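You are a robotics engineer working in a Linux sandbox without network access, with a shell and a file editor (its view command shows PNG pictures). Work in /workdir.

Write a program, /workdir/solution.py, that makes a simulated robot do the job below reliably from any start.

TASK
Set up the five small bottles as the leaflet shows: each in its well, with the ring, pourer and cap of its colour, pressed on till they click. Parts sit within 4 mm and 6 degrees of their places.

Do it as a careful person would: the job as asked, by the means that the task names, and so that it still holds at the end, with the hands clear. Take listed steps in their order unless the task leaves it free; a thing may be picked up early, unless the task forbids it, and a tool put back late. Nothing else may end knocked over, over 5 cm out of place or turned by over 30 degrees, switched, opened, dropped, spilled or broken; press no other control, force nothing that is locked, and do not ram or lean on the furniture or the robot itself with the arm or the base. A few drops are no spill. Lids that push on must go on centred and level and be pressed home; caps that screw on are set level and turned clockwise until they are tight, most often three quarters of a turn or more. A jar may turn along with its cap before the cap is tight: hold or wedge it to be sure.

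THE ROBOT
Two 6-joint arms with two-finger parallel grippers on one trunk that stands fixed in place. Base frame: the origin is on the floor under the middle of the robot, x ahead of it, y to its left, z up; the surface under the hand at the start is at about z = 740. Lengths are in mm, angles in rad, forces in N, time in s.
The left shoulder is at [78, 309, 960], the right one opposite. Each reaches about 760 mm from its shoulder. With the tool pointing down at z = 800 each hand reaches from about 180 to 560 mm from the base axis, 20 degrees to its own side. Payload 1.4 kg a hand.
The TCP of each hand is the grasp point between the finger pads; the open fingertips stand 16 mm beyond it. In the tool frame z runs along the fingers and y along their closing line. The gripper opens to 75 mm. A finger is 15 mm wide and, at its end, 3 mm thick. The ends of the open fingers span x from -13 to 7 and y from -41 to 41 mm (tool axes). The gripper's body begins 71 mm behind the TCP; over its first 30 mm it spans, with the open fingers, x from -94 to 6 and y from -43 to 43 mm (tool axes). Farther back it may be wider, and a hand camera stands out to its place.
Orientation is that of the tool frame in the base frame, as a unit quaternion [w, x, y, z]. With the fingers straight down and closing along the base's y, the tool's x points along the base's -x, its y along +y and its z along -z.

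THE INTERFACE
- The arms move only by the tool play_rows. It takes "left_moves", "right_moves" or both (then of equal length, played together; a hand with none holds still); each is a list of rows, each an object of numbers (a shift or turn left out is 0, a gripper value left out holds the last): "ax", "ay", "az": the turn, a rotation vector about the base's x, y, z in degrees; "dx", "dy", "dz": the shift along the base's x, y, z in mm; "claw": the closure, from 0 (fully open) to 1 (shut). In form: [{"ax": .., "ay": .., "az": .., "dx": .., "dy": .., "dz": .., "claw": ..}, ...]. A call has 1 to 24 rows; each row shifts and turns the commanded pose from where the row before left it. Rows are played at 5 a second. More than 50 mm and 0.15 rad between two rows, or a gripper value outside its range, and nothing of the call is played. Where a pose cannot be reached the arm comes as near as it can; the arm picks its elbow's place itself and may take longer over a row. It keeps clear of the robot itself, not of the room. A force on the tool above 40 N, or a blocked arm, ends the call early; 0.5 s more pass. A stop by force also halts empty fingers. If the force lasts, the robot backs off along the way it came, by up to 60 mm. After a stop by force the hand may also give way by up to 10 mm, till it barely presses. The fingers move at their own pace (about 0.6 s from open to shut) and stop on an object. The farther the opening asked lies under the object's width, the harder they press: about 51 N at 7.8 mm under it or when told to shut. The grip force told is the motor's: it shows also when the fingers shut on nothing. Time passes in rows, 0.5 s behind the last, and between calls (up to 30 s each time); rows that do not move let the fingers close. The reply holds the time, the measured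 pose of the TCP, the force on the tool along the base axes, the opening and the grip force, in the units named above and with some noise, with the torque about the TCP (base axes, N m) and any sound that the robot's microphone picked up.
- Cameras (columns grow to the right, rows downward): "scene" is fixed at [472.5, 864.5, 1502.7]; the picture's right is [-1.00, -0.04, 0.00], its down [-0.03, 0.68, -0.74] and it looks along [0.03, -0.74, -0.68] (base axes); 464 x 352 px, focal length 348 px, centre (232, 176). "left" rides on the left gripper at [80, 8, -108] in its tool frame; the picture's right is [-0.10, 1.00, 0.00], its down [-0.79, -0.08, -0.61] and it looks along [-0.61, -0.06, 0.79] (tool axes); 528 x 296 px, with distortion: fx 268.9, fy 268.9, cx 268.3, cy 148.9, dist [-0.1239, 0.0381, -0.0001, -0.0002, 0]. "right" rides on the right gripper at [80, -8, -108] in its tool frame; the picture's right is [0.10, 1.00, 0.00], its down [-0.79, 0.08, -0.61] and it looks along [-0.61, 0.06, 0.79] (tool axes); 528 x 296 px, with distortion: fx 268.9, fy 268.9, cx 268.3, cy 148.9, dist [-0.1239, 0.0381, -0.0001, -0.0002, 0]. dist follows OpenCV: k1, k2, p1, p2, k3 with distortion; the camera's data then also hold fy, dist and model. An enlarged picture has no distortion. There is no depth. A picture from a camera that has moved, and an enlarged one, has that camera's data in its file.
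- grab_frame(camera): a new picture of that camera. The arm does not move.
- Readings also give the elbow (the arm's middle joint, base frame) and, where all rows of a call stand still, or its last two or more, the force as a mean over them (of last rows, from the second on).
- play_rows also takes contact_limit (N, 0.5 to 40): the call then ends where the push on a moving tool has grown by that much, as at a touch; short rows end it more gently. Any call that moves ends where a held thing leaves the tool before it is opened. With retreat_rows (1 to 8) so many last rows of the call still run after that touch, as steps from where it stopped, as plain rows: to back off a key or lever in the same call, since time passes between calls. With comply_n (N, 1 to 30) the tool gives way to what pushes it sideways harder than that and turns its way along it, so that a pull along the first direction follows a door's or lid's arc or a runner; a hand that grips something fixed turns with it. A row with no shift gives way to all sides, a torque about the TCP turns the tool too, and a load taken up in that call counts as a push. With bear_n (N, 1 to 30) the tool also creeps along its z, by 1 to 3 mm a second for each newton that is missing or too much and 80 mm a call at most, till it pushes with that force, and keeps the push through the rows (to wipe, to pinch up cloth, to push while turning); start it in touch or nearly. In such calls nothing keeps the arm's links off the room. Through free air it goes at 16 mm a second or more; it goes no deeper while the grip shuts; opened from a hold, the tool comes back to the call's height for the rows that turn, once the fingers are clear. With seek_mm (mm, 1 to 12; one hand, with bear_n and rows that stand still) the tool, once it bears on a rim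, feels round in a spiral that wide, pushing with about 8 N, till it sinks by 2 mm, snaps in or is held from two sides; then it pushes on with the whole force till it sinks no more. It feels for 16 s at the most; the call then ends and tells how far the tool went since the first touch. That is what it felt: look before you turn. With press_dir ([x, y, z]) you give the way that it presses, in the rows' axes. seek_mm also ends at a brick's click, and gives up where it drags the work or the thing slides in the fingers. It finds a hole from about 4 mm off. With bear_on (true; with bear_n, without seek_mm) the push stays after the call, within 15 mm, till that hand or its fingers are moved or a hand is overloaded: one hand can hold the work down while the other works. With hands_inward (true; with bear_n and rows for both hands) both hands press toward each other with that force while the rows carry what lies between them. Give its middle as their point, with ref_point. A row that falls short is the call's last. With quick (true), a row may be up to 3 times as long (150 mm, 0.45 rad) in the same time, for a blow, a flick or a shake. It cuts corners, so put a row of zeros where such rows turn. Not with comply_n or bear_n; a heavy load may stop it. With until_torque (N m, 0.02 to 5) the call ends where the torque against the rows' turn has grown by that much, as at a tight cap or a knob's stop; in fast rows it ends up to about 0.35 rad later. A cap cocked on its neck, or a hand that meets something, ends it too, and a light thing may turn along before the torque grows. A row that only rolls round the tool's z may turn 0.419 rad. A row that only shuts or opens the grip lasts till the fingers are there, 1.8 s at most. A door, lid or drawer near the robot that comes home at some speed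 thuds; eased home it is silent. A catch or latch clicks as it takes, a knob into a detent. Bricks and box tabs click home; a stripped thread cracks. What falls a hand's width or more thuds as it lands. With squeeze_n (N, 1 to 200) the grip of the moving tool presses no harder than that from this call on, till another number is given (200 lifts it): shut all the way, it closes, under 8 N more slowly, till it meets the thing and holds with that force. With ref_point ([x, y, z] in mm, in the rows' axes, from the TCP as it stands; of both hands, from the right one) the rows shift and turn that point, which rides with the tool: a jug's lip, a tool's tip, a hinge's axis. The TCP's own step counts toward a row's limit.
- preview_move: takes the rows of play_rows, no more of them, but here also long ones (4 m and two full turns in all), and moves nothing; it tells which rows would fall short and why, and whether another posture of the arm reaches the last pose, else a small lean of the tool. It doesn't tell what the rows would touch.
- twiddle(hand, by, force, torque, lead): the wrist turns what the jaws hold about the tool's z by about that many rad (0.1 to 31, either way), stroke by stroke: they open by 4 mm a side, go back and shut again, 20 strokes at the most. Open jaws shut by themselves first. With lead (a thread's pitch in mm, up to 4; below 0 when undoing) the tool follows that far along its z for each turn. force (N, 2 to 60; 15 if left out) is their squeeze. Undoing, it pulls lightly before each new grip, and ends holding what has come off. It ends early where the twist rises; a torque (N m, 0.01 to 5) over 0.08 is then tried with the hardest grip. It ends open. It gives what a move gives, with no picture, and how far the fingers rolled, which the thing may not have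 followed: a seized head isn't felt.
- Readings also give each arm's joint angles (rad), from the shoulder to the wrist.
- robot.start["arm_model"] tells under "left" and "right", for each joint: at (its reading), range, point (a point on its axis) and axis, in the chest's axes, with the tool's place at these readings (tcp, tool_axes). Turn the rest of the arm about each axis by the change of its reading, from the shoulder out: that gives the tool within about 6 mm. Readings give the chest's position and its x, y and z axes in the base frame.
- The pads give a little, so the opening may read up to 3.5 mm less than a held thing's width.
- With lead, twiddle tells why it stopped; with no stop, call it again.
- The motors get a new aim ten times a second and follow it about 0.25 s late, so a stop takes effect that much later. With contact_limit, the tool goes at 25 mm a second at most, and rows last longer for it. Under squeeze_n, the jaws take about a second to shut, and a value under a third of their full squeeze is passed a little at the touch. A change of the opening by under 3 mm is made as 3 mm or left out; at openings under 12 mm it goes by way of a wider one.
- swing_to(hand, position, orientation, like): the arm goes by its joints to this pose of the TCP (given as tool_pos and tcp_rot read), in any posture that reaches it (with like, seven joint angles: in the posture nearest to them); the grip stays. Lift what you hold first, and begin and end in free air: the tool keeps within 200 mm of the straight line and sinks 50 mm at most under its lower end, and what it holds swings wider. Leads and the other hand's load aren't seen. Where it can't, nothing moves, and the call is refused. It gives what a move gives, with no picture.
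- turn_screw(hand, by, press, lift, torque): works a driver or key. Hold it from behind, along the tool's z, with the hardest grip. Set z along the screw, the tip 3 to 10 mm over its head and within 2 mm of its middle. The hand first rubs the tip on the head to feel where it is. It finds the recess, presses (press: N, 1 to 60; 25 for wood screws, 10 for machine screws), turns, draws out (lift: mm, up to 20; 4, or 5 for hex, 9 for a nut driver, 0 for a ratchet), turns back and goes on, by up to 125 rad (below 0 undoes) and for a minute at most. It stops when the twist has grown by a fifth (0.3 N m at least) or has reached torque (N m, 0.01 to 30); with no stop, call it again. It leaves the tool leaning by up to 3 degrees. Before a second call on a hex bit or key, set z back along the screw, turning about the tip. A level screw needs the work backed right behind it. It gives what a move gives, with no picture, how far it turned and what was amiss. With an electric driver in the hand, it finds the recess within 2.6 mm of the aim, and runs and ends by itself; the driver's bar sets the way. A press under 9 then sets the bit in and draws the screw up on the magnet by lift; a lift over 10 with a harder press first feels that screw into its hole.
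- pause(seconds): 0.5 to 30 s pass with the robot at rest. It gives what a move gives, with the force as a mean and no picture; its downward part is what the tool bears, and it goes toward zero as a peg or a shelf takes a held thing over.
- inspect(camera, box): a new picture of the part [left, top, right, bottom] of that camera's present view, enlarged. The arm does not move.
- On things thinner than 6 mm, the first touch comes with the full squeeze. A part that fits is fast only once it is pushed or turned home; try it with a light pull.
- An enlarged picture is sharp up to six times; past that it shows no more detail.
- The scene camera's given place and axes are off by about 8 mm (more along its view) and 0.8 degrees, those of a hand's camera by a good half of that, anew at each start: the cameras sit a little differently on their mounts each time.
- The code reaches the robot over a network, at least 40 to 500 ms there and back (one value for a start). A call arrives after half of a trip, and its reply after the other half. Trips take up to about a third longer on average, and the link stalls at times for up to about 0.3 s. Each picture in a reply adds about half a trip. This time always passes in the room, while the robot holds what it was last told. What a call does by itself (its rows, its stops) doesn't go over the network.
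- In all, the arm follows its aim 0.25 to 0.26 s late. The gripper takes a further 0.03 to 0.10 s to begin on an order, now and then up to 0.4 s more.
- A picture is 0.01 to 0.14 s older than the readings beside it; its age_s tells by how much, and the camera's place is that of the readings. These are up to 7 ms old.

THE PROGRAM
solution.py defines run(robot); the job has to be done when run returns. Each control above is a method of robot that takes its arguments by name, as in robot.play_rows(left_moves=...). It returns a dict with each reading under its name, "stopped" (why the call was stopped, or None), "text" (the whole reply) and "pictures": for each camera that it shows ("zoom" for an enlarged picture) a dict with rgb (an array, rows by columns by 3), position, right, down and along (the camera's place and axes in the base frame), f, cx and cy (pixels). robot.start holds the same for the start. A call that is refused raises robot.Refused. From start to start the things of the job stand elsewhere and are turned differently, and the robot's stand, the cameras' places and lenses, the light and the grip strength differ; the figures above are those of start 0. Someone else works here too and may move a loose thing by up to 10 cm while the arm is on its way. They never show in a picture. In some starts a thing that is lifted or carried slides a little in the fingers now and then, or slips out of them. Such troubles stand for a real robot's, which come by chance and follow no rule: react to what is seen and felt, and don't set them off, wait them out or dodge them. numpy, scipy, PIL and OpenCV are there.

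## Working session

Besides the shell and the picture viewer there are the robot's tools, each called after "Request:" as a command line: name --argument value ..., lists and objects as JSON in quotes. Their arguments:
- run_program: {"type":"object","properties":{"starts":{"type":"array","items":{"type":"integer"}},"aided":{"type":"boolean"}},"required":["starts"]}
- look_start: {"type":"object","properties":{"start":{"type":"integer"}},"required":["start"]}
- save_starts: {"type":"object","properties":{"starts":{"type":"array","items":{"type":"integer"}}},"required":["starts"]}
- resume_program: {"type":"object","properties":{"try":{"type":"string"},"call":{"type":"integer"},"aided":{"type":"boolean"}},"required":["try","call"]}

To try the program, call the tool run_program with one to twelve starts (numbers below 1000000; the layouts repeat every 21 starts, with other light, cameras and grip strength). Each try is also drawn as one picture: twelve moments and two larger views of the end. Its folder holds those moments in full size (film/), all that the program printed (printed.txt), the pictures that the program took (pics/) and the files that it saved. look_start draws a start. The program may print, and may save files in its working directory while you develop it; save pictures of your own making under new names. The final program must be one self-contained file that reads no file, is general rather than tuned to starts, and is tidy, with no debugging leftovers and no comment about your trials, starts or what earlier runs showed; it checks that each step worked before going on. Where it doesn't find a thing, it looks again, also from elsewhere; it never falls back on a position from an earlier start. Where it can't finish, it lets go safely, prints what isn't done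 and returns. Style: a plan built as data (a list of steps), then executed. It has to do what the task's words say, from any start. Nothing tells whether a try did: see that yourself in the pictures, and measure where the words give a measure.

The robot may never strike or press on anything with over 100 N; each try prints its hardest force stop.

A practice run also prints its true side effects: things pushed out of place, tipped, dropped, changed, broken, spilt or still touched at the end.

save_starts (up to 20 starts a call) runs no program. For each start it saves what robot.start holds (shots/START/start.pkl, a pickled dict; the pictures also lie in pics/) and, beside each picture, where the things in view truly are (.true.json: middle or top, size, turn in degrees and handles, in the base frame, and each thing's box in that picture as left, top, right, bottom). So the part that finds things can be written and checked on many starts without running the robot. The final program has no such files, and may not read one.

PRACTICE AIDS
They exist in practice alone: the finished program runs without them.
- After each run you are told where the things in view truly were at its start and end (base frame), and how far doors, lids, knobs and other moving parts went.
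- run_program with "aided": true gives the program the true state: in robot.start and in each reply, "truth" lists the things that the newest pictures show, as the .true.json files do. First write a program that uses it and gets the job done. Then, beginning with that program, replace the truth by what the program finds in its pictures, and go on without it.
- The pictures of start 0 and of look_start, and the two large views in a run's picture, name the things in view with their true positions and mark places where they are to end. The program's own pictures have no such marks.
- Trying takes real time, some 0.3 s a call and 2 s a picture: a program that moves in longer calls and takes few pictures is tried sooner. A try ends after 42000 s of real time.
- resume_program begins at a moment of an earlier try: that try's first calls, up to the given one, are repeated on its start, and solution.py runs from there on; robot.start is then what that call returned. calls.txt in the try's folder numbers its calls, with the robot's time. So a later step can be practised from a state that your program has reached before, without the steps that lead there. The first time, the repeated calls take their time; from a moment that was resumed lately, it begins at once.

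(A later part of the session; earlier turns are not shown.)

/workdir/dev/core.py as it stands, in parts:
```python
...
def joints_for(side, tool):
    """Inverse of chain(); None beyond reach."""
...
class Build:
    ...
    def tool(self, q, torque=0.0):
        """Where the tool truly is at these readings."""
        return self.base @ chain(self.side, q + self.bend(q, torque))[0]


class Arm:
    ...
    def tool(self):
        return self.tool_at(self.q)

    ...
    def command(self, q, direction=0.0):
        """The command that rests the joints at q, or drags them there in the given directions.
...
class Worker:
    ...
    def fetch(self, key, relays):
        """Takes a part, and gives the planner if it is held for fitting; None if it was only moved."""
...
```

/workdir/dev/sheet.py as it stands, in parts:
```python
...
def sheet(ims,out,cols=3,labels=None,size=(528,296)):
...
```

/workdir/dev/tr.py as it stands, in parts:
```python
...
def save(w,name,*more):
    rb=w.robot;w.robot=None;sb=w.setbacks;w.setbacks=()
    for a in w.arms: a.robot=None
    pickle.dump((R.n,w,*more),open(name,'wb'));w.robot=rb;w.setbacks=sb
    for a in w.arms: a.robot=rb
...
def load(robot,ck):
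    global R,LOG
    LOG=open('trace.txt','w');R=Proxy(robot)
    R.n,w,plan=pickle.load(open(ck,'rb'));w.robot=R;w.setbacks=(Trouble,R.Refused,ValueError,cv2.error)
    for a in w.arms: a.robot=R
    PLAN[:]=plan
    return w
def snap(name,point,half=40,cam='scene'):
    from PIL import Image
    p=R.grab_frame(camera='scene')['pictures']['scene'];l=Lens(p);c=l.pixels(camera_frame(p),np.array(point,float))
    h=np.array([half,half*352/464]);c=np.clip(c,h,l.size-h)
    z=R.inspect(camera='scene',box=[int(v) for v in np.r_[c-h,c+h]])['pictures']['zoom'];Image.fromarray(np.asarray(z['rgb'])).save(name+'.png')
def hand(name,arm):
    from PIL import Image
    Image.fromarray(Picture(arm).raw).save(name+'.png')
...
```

```bash
cd /workdir && ls runs/063_start77/ck_07* && cat > solution.py <<'EOF'
import sys;sys.path.insert(0,'/workdir/dev'); import tr,core,numpy as np
def run(robot):
    w=tr.load(robot,'/workdir/runs/063_start77/ck_0761.pkl');tr.TRIM=True
    gu=core.Arm.give_up
    def give_up(a,why):
        L=tr.R.last
        tr.log('force',L[a.name+'_ft_force'],L[a.name+'_torque'],'cmd-q',(core.joints_for(a.side,a.aim)-a.q)/core.DEG,'expected',(a.command(a.q)-a.q)/core.DEG)
        tr.hand('hand',a);tr.snap('scene',a.tool[:3,3],38);tr.snap('scene2',a.tool[:3,3]+(0,0,100),90)
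        gu(a,why)
    core.Arm.give_up=give_up
    try: w.fetch(('pourer','green'),0)
    except core.Trouble as t: print(t)
EOF
```

```text
runs/063_start77/ck_0761.pkl
```

Request:
resume_program --try "063_start77" --call 761

```text
start 77: the program ran to its end; ended at 1067 s after 21 calls; force stops 0; side effects: pr block is still touched; picture: runs/064_start77/film.png
truly, at the start (base frame, mm): small vodka bottle middle [472.0, -245.0, 817.0], turned -64.0 degrees; orange neck ring middle [434.0, 390.0, 748.0], turned -24.0 degrees; small schnapps bottle middle [437.0, 557.0, 817.0], turned -16.0 degrees; red neck ring middle [465.0, 470.0, 748.0], turned 87.0 degrees; small puree bottle middle [564.0, -321.0, 817.0], turned 41.0 degrees; purple neck ring middle [382.0, 106.0, 748.0], turned 7.0 degrees; small cordial bottle middle [567.0, 410.0, 817.0], turned 26.0 degrees; green neck ring middle [648.0, 273.0, 748.0], turned -152.0 degrees; small syrup bottle middle [532.0, 318.0, 817.0], turned 76.0 degrees; blue neck ring middle [420.0, 169.0, 748.0], turned -18.0 degrees; orange pourer middle [502.0, 95.0, 776.0], turned -27.0 degrees; orange dust cap middle [392.0, 297.0, 749.0], turned -128.0 degrees; red pourer middle [391.0, -309.0, 753.0], turned -167.0 degrees; red dust cap middle [476.0, -156.0, 749.0], turned -104.0 degrees; purple pourer middle [288.0, 6.0, 752.0], turned 86.0 degrees; purple dust cap middle [362.0, 235.0, 749.0], turned -129.0 degrees
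truly, at the end (base frame, mm): small vodka bottle middle [547.0, 222.0, 823.0], turned -22.0 degrees; orange neck ring middle [547.0, 222.0, 880.0], turned -47.0 degrees; small schnapps bottle middle [529.0, 153.0, 823.0], turned -68.0 degrees; red neck ring middle [528.0, 153.0, 880.0], turned 53.0 degrees; small puree bottle middle [509.0, 81.0, 823.0], turned 84.0 degrees; purple neck ring middle [510.0, 81.0, 880.0], turned 12.0 degrees; small cordial bottle middle [491.0, 14.0, 823.0], turned -19.0 degrees; green neck ring middle [492.0, 14.0, 880.0], turned 177.0 degrees; small syrup bottle middle [473.0, -55.0, 823.0], turned 34.0 degrees; blue neck ring middle [474.0, -55.0, 880.0], turned -42.0 degrees; orange pourer middle [547.0, 222.0, 911.0], turned -62.0 degrees; orange dust cap middle [392.0, 297.0, 749.0], turned -128.0 degrees; red pourer middle [529.0, 153.0, 911.0], turned -107.0 degrees; purple pourer middle [509.0, 81.0, 911.0], turned 27.0 degrees; purple dust cap middle [362.0, 235.0, 749.0], turned -129.0 degrees; green pourer middle [251.0, 17.0, 752.0], turned 13.0 degrees
the right arm met something
```

```bash
cd /workdir/runs/064_start77 && tail -12 trace.txt | cut -c1-220; python3 -c "
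from PIL import Image
a=[Image.open(f).convert('RGB') for f in ('scene.png','scene2.png','hand.png')]
a=[i.resize((int(i.width*352/i.height),352)) for i in a]
s=Image.new('RGB',(sum(i.width for i in a),352));x=0
for i in a: s.paste(i,(x,0));x+=i.width
s.save('/workdir/pics/sheet.png')"
```

```text
 761     0 pick ('pourer', 'green') right 81 c0.3 gap40 
 766  1054  measure pourer [235.5  18.9 755.8] ax [ 90 -32 -31] mis 0.12 cov 132 was [233.8   6.9 755.8]
 768  1056  measure pourer [235.5  18.8 755.8] ax [ 90 -31 -31] mis 0.11 cov 135 was [235.5  18.9 755.8]
 770  1059  last look [40.8 50.  87.8 55.1 65.9 60.9]
 771  1059     refind pourer d [-0.4 -0.   1.2] tilt 0.9 mis 0.09 cov 116
 773  1062    settle from [-3.8  0.6 -6.1]
 774  1063      nudge right w0.0 j2 want 1.29 got 0.48 lag 1.55>1.85 | j3 want 0.00 got -0.77 lag 1.01>0.55 | j4 want -0.41 got 0.99 lag -1.91>-1.96 | j5 want -1.21 got -0.19 lag -0.17>-1.62 |
 775  1064      nudge right w0.0 j2 want 1.29 got 0.20 lag 1.85>2.70 | j3 want 0.00 got -0.26 lag 0.55>0.04 | j4 want -0.49 got 0.19 lag -1.96>-1.84 | j5 want -1.03 got -0.09 lag -1.62>-2.14 | j6 want 0.00 got 0.43 lag -
 776  1065      nudge right w0.0 j2 want 1.25 got 0.39 lag 2.70>2.50 | j3 want 0.00 got -0.67 lag 0.04>0.45 | j4 want -0.30 got 0.87 lag -1.84>-2.32 | j5 want -0.89 got -0.01 lag -2.14>-2.07 |
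 777  1066      nudge right w0.0 j2 want 1.28 got 0.34 lag 2.50>2.59 | j3 want 0.00 got -0.50 lag 0.45>0.28 | j4 want -0.35 got 0.48 lag -2.32>-1.98 | j5 want -0.86 got -0.03 lag -2.07>-2.03 | j6 want 0.00 got 0.22 lag -
 777  1066 force [-1.2, -1.4, 8.3] [-0.51, -0.64, 0.05] cmd-q [ 0.1  2.6  0.3 -2.  -2.  -0.3] expected [ 0.1 -0.  -0.2 -0.1 -0.  -0.1]
 782  1066    give up met something q [42.  53.5 87.7 53.  65.4 63.4] tool [255.5  13.7 763.8] gap 28.1
```

View /workdir/pics/sheet.png

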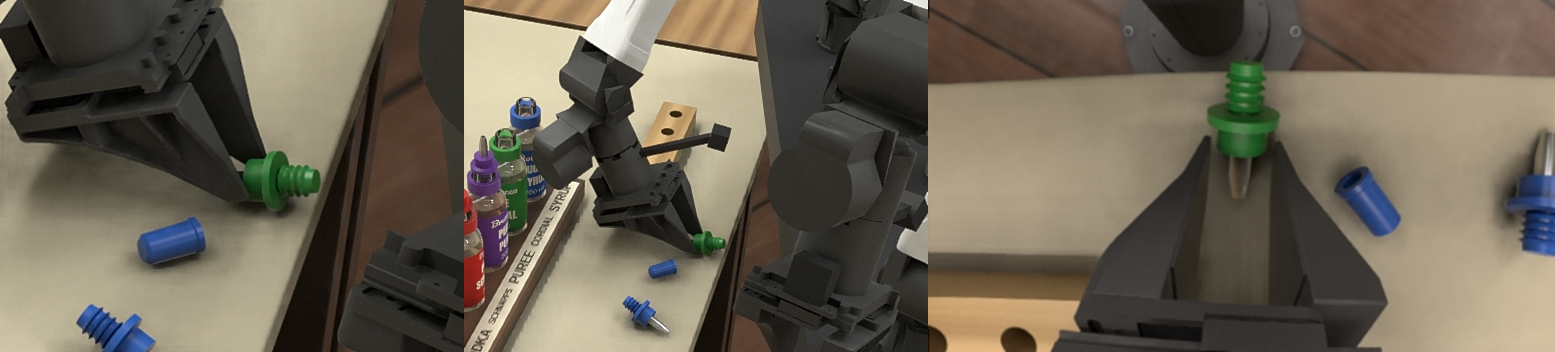

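```bash
cd /workdir && ls && wc -l src/*.py && cat build.py
```

```text
build.py
dev
pics
runs
shots
solution.py
src
start0
   118 src/a_geometry.py
   323 src/b_arm.py
   532 src/c_vision.py
   299 src/d_scene.py
   477 src/e_planning.py
   474 src/f_skills.py
    68 src/g_job.py
  2291 total
import glob,sys
src='\n\n'.join(open(f).read() for f in sorted(glob.glob('/workdir/src/*.py')))
open('/workdir/dev/core.py','w').write(src)
if 'final' in sys.argv: open('/workdir/solution.py','w').write(src)
```

```bash
cd /workdir && cat src/a_geometry.py src/b_arm.py
```

```text
"""Sets up five small bottles in their rack, each with the ring, pourer and cap of its colour."""
import os

os.environ.setdefault('OMP_NUM_THREADS', '1')
os.environ.setdefault('OPENBLAS_NUM_THREADS', '1')

import itertools
from collections import Counter, defaultdict
from contextlib import suppress
from dataclasses import dataclass, replace
from functools import cached_property

import cv2
import numpy as np
from scipy import ndimage, optimize
from scipy.spatial.transform import Rotation

# ---------------------------------------------------------------- geometry (mm, rad, N)

DEG = np.pi / 180
UP = np.array([0.0, 0.0, 1.0])
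TABLE, RACK_TOP, BLOCK_TOP, WELL_FLOOR, WELL_PITCH = 740.0, 766.0, 768.0, 745.5, 72.0


class Trouble(Exception):
    """An attempt did not work out; the step may be tried again."""


class Moved(Trouble):
    """A part is not where it was thought to be."""


class Blocked(Trouble):
    """A step cannot be taken while the other things lie as they do."""


def norm(v):
    return float(np.linalg.norm(v))


def unit(v):
    return np.asarray(v, float) / (norm(v) + 1e-12)


def rot(vector):
    return cv2.Rodrigues(np.asarray(vector, float))[0]


def rotvec(matrix):
    return Rotation.from_matrix(matrix).as_rotvec()


def rot_x(a):
    c, s = np.cos(a), np.sin(a)
    return np.array([[1, 0, 0], [0, c, -s], [0, s, c]])


def rot_y(a):
    c, s = np.cos(a), np.sin(a)
    return np.array([[c, 0, s], [0, 1, 0], [-s, 0, c]])


def rot_z(a):
    c, s = np.cos(a), np.sin(a)
    return np.array([[c, -s, 0], [s, c, 0], [0, 0, 1]])


def pose(rotation, position):
    frame = np.eye(4)
    frame[:3, :3], frame[:3, 3] = rotation, position
    return frame


def inverse(frame):
    return pose(frame[:3, :3].T, -frame[:3, :3].T @ frame[:3, 3])


def apply(frame, points):
    return np.asarray(points, float) @ frame[:3, :3].T + frame[:3, 3]


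def shifted(frame, shift):
    return pose(frame[:3, :3], frame[:3, 3] + shift)


def backed(tool, distance):
    return shifted(tool, -distance * tool[:3, 2])


def between(a, b, share):
    turn = rot(rotvec(b[:3, :3] @ a[:3, :3].T) * share)
    return pose(turn @ a[:3, :3], a[:3, 3] + (b[:3, 3] - a[:3, 3]) * share)


def angle(a, b):
    return float(np.arccos(np.clip(unit(a) @ unit(b), -1, 1)))


def triad(first, second):
    third = unit(np.cross(first, second))
    return np.column_stack([first, np.cross(third, first), third])


def heading(v):
    return float(np.arctan2(v[1], v[0]))


def level(azimuth):
    return np.array([np.cos(azimuth), np.sin(azimuth), 0.0])


def wrap(a):
    return (a + np.pi) % (2 * np.pi) - np.pi


def tool_axes(azimuth, tilt, roll=0.0):
    """Fingers down, then tilted towards the azimuth, then rolled about their own length."""
    return rot_z(azimuth) @ rot_y(-tilt) @ np.diag([-1.0, 1.0, -1.0]) @ rot_z(roll)
# ---------------------------------------------------------------- the arms

SIDES = {'left': 1, 'right': -1}
JOINT_MIN = np.array([-2.583, -1.535, 0.35, -1.535, 0.035, -2.059])
JOINT_MAX = np.array([3.019, 2.059, 3.054, 1.535, 3.106, 2.059])
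STIFFNESS = np.array([80e3, 80e3, 80e3, 10e3, 10e3, 10e3])      # N mm / rad
LINK_WEIGHTS = np.array([14.4, 9.6, 4.5, 3.9, 6.9])
UPPER_ARM, FOREARM, ELBOW_KINK = 264.0, np.hypot(245, 60), np.arctan2(60, 245)
PARK = np.array([-55, -15, 104, 66, 90, 0]) * DEG
FULL_GAP = 75.0
SLACK = np.array([1, 1, 4, 1, 1, 1])        # The elbow needs more, as it is hard to command when nearly straight.


def arm_foot(side):
    return np.array([60.0, 300.0 * side, 919.1])


def chain(side, q):
    """The tool's frame, and a point on each joint's axis with that axis, as designed."""
    r1 = rot_z(-side * q[0])
    r2 = r1 @ rot_y(q[1])
    r3 = r1 @ rot_y(q[1] + q[2] - np.pi / 2)
    r4 = r1 @ rot_y(q[1] + q[2] + q[3] - np.pi / 2)
    r5 = r4 @ rot_z(side * (q[4] - np.pi / 2))
    r6 = r5 @ rot_x(-side * q[5])
    points = np.cumsum([arm_foot(side), r1 @ (20, 0, 40.9), r2[:, 2] * 264, r3 @ (245, 0, 60),
                        r4[:, 0] * 74, (0, 0, 0)], axis=0)
    axes = np.array([-side * UP, r1[:, 1], r1[:, 1], r1[:, 1], side * r4[:, 2], -side * r5[:, 0]])
    return pose(r6[:, ::-1] * (-1, 1, 1), points[4] + r6 @ (166.3, 0, -44)), points, axes


def jacobian(side, q, point=(0, 0, 0)):
    """Motion of a point of the tool (rows 0-2) and the tool's turn (rows 3-5) for each joint."""
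    tool, points, axes = chain(side, q)
    return np.vstack([np.cross(axes, apply(tool, point) - points).T, axes.T])


def own_weight_torque(side, q):
    tool, points, axes = chain(side, q)
    centres = np.vstack([(points[1:4] + points[2:5]) / 2, apply(tool, [(-44, 0, -150), (-44, 0, -100)])])
    arms = centres[None] - points[:, None]
    torque = (arms[..., 0] * axes[:, 1:2] - arms[..., 1] * axes[:, :1]) * LINK_WEIGHTS
    return np.triu(torque, -1).sum(axis=1)


def wrist_place(q):
    """How far out from the shoulder, and how far above it, the wrist's first joint is."""
    bent = q[1] + q[2] - ELBOW_KINK
    return UPPER_ARM * np.array([np.sin(q[1]), np.cos(q[1])]) + FOREARM * np.array([np.sin(bent), np.cos(bent)])


def shoulder_and_elbow(out, high):
    """Inverse of wrist_place() with the elbow up; None beyond reach."""
    cosine = (out ** 2 + high ** 2 - UPPER_ARM ** 2 - FOREARM ** 2) / (2 * UPPER_ARM * FOREARM)
    if abs(cosine) > 1:
        return None
    bend = np.arccos(cosine)
    return np.arctan2(out, high) - np.arctan2(FOREARM * np.sin(bend), UPPER_ARM + FOREARM * cosine), bend + ELBOW_KINK


def stretched(q):
    """With a nearly straight elbow, the hand may be a finger's width off what the calibration says."""
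    return bool(q[2] < 52 * DEG)


def apart(a, b):
    """How far two poses differ, in mm; a turn counts by the way of a point a forearm's length off."""
    return max(norm(b[:3, 3] - a[:3, 3]), 330 * norm(rotvec(b[:3, :3] @ a[:3, :3].T)))


def joints_for(side, tool):
    """Inverse of chain(); None beyond reach."""
    wrist = apply(tool, (-44, 0, -166.3)) - (60, 300 * side, 960)
    azimuth = heading(wrist)
    local = rot_z(-azimuth) @ tool[:3, :3]
    yaw = np.arcsin(np.clip(local[1, 2], -1, 1))
    pitch = np.arctan2(-local[2, 2], local[0, 2])
    rest = (rot_y(pitch) @ rot_z(yaw)).T @ local
    angles = shoulder_and_elbow(np.hypot(wrist[0], wrist[1]) - 20 - 74 * np.cos(pitch), wrist[2] + 74 * np.sin(pitch))
    if angles is None:
        return None
    shoulder, elbow = angles
    return np.array([-side * azimuth, shoulder, elbow, pitch - shoulder - elbow + np.pi / 2,
                     np.pi / 2 + side * yaw, -side * np.arctan2(rest[2, 1], rest[1, 1])])


class Build:
    """How one arm and its camera differ from the design; the numbers are fitted to pictures."""
    ZEROS, GIVE, BASE, MOUNT = slice(0, 6), slice(6, 10), slice(10, 16), slice(16, 22)
    USUAL = np.r_[0, 0, 0.4, 0, 0, 0, np.array([0.05, 0.0, 0.28, 1.0]) / 1e3, 0, 0, 0, 0, -0.8, np.zeros(7)] * DEG
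    SPREAD = np.r_[np.array([0.5, 1, 1.5, 3, 3, 3]) * DEG, np.array([0.03, 0.1, 0.3, 0.4]) * DEG / 1e3,
                   [6, 6, 3], np.array([0.5, 1, 0.3]) * DEG, [0.6, 0.3, 0.7], np.array([0.4, 0.4, 0.3]) * DEG]

    def __init__(self, side, numbers):
        self.side, self.numbers = side, numbers
        base, shift = self.numbers[self.BASE], self.numbers[self.MOUNT]
        turn = rot(base[3:])
        self.base = pose(turn, arm_foot(side) + base[:3] - turn @ arm_foot(side))
        self.mount_error = pose(rot(shift[3:]), shift[:3])

    def bend(self, q, torque):
        """How far the links stand from the readings, under their weight and an extra torque."""
        return self.numbers[self.ZEROS] + np.r_[0, self.numbers[self.GIVE], 0] * (own_weight_torque(self.side, q) + torque)

    def tool(self, q, torque=0.0):
        """Where the tool truly is at these readings."""
        return self.base @ chain(self.side, q + self.bend(q, torque))[0]


class Arm:
    """One arm, driven joint by joint so that friction and load can be allowed for."""

    def __init__(self, robot, name):
        self.robot, self.name, self.side = robot, name, SIDES[name]
        self.held, self.weight = None, 0.0      # the part in the fingers, in the tool's frame, and what they bear
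        self.lag_error, self.overshoot = np.zeros((2, 6)), np.zeros(6)
        self.sounds = ''
        self.read(robot.start)
        self.aim = chain(self.side, self.q)[0]  # the commanded pose
        self.hindered = False                   # if so, that pose is known only roughly
        self.usual = Build.USUAL.copy()
        self.build = Build(self.side, self.usual)
        self.lens = Lens(robot.start['pictures'][name])
        self.mount = inverse(self.aim) @ camera_frame(robot.start['pictures'][name])
        self.gains = np.ones(3, np.float32)

    def read(self, reply, turned=True):
        """Takes over a reply's readings; the joint angles are refined by the finer tool reading.

        While the first joint is not driven, its reading only wanders in the play of its gear."""
        q = np.delete(np.array(reply[self.name + '_joint angles'], float), 2)
        w, x, y, z = reply[self.name + '_tcp_rot']
        tool = chain(self.side, q)[0]
        off = np.r_[reply[self.name + '_tool_pos'] - tool[:3, 3],
                    rotvec(Rotation.from_quat([x, y, z, w]).as_matrix() @ tool[:3, :3].T)]
        trust = np.repeat([1 / 0.08, 1 / 0.001], 3)
        slopes = jacobian(self.side, q) * trust[:, None]
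        self.reading = q + np.linalg.solve(slopes.T @ slopes + np.eye(6) / 0.0006 ** 2, slopes.T @ (off * trust))
        steady = not turned and abs(self.reading[0] - self.q[0]) < 0.3 * DEG
        self.q = np.r_[self.q[0] if steady else self.reading[0], self.reading[1:]]
        self.gap = float(reply[self.name + '_finger_gap'])
        self.sounds += ''.join(line for line in reply.get('text', '').splitlines() if line.startswith('heard'))

    def load_torque(self, q):
        return -self.weight * jacobian(self.side, q, self.held.middle)[2] if self.weight else np.zeros(6)

    def tool_at(self, q):
        return self.build.tool(q, self.load_torque(q))

    @property
    def tool(self):
        return self.tool_at(self.q)

    @property
    def parked(self):
        return np.abs(self.q - PARK).max() < 0.2

    @property
    def camera_in_tool(self):
        return self.build.mount_error @ self.mount

    @property
    def outward(self):
        """The level direction of the plane in which the arm bends."""
        return self.build.base[:3, :3] @ level(-self.side * (self.q[0] + self.build.numbers[0]))

    def solve(self, tool, margin=0.05, rounds=2):
        """The readings at which the tool is truly at this pose; None if they are out of range."""
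        links = joints_for(self.side, inverse(self.build.base) @ tool)
        if links is None:
            return None
        q = links - self.build.numbers[Build.ZEROS]
        for _ in range(rounds):
            q = links - self.build.bend(q, self.load_torque(q))
        return q if np.all((q > JOINT_MIN + margin * SLACK) & (q < JOINT_MAX - margin)) else None

    def lags(self, q):
        """How far each command must lead its joint to move it backwards (row 0) or forwards (row 1)."""
        load = self.load_torque(q)
        torque = np.abs(own_weight_torque(self.side, q) + load) / 1e3
        friction = (np.array([0.3, 0.15, 0.35, 0.35, 0.38, 0.35]) + np.array([0, 0.085, 0.06, 0.08, 0.08, 0]) * torque) * DEG
        return np.array([-friction, friction]) - load / STIFFNESS + self.lag_error

    def command(self, q, direction=0.0):
        """The command that rests the joints at q, or drags them there in the given directions.

        A nearly straight elbow follows small changes badly, so its command is left alone if it can be."""
        back, forward = self.lags(q)
        command = q + (back + forward) / 2 + direction * (forward - back) / 2
        if stretched(q) and abs(q[2] - self.q[2]) < 1.2 * DEG and not self.hindered:
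            command[2] = joints_for(self.side, self.aim)[2]
        return command

    def send(self, commands, closure=None):
        rows, turned = [], np.abs(np.array(commands)[:, 0] - self.command(self.q)[0]).max() > 0.15 * DEG
        for q in commands:
            goal = chain(self.side, np.clip(q, JOINT_MIN - 0.05 * np.eye(6)[2], JOINT_MAX))[0]
            shift, turn = goal[:3, 3] - self.aim[:3, 3], rotvec(goal[:3, :3] @ self.aim[:3, :3].T)
            count = int(max(norm(shift) / 48, norm(turn) / 0.145)) + 1
            step = np.r_[shift, turn / DEG] / count
            rows += [dict(zip(('dx', 'dy', 'dz', 'ax', 'ay', 'az'), map(float, step))) for _ in range(count)]
            self.aim = goal
        if closure is not None:
            rows.append({'claw': float(closure)})
        for first in range(0, len(rows), 24):
            reply = self.robot.play_rows(**{self.name + '_moves': rows[first:first + 24]})
            self.read(reply, turned)
            if reply['stopped']:
                self.aim = chain(self.side, self.reading)[0]
                self.give_up(f"was stopped: {reply['stopped']}")
            if 'out of reach' in reply['text']:
                self.restart()
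                self.give_up('fell short')

    def give_up(self, why):
        self.hindered = True
        raise Trouble(f'the {self.name} arm {why}')

    def restart(self):
        """Gives an absolute command, the present pose, after which relative rows are exact again."""
        aim = chain(self.side, self.command(self.q))[0]
        x, y, z, w = Rotation.from_matrix(aim[:3, :3]).as_quat().tolist()
        with suppress(self.robot.Refused):
            self.read(self.robot.swing_to(hand=self.name, position=aim[:3, 3].tolist(), orientation=[w, x, y, z],
                                          like=np.insert(self.q, 2, 0).tolist()))
            self.aim, self.hindered = aim, False

    def follow(self, path, speed=40.0):
        """Runs through a list of joint vectors, with soft ends, at about so many mm a row.

        Only slow moves may touch anything. Fast ones have to arrive, and teach the joints' friction."""
        path = np.array([self.q] + list(path))
        tools = [chain(self.side, q)[0] for q in path]
        lengths = np.cumsum([0] + [max(apart(a, b), 300 * np.abs(qb - qa).max(), 1e-6)
                                   for a, b, qa, qb in zip(tools, tools[1:], path, path[1:])])
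        for count in itertools.count(1):
            steps = np.minimum(np.minimum(np.arange(1, count + 1), np.arange(count, 0, -1)) / 3, 1)
            if steps.sum() * speed >= lengths[-1]:
                break
        marks = np.cumsum(steps) / steps.sum() * lengths[-1]
        stops = np.array([np.interp(marks, lengths, joint) for joint in path.T]).T
        direction, anchor, commands = np.zeros(6), path[0], []
        for q in stops:
            moves = np.abs(q - anchor) > 0.1 * DEG
            direction, anchor = np.where(moves, np.sign(q - anchor), direction), np.where(moves, q, anchor)
            commands.append(self.command(q, direction))
        self.overshoot = np.zeros(6)
        self.send(commands)
        if speed > 10 and apart(tools[-1], chain(self.side, self.q)[0]) > 24:
            self.give_up('did not arrive')
        if speed > 10 and not stretched(self.q):
            miss = np.clip(path[-1] - self.q, -DEG / 2, DEG / 2)
            for joint in np.flatnonzero((np.abs(path[-1] - path[max(0, len(path) - 4)]) > DEG) & (direction != 0)):
                self.lag_error[int(direction[joint] > 0), joint] += 0.25 * miss[joint]

    def line(self, goal, speed=20.0, planar=False):
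        """Goes straight to a tool pose; if planar, only the joints that bend the arm in its plane take part."""
        start = self.tool
        count = int(max(norm(goal[:3, 3] - start[:3, 3]) / 15, norm(rotvec(goal[:3, :3] @ start[:3, :3].T)) / 0.08)) + 1
        path = [self.solve(between(start, goal, k / count), 0.0) for k in range(1, count + 1)]
        if path[-1] is None:
            raise Trouble(f'the {self.name} arm cannot go straight there')
        moving = np.array([not planar, True, True, True, not planar, not planar])
        self.follow([np.where(moving, q, self.q) for q in path if q is not None], speed)

    def rest(self):
        self.send([self.command(self.q)])

    def nudge(self, change):
        """Moves only the joints named by a small change; friction holds the others exactly."""
        start, way = self.q, np.sign(change)
        self.send([self.command(start + change - way * self.overshoot, way)])
        self.overshoot = np.clip(self.overshoot + 0.7 * way * (self.q - start - change), -0.6 * DEG, 0.5 * DEG)

    def trim(self, error, tolerance, point=(0, 0, 0)):
        """One fine step against a small position error, made with the shoulder and the wrist alone."""
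        slopes = jacobian(self.side, self.q, point)[:3, [1, 3, 4]]
        steps = np.linalg.solve(slopes.T @ slopes + 30 ** 2 * np.eye(3), slopes.T @ error)
        effect = np.abs(steps) * np.linalg.norm(slopes, axis=0)
        change = np.zeros(6)
        change[[1, 3, 4]] = np.where(effect >= min(0.6 * tolerance, effect.max()), steps, 0)
        self.nudge(change)

    def settle(self, goal, tolerance):
        """Brings the TCP to within the tolerance of a pose that it is already near; less exactly if stretched."""
        slack = np.interp(self.q[2], (38 * DEG, 50 * DEG), (2.5, 1))
        for attempt, limit in enumerate((22, 18, 12, 8, 6, 6)):
            tool = self.tool
            error = goal[:3, 3] - tool[:3, 3]
            askew = norm(rotvec(goal[:3, :3] @ tool[:3, :3].T)) > 2.5 * DEG * slack
            if norm(error) < tolerance * slack and not askew:
                return
            if norm(error) > min(limit * slack, 22):
                self.give_up('met something')
            if askew and attempt < 2:
                self.line(goal, 10)
            else:
                self.trim(error, tolerance)

    def align(self, goal, point, tolerance):
        """Brings a point of the tool onto the way along which the shoulder would lower it through its goal."""
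        for _ in range(12):
            error = apply(goal, point) - apply(self.tool, point)
            way = unit(jacobian(self.side, self.q, point)[:3, 1])
            along = error @ way
            if norm(error) > 12:
                self.give_up('strayed')
            if norm(error - along * way) < tolerance and abs(along) < 4:
                return
            self.trim(error - 0.7 * along * way * (abs(along) < 4), tolerance, point)

    def lowered(self, q, distance):
        """The posture that the shoulder alone, the smoothest way down, makes of q."""
        return q + np.eye(6)[1] * distance / abs(jacobian(self.side, q)[2, 1])

    def set_gap(self, gap):
        self.send([self.command(self.q)], closure=np.clip(1 - gap / FULL_GAP, 0, 1))

    def push(self, q, force, point=(0, 0, 0), rows=2):
        """Holds posture q against a resistance, with a force at a point of the tool and no other."""
        start = joints_for(self.side, self.aim)
        goal = self.command(q) + jacobian(self.side, q, point)[:3].T @ force / STIFFNESS
        self.send([start + (goal - start) * k / rows for k in range(1, rows + 1)])
```

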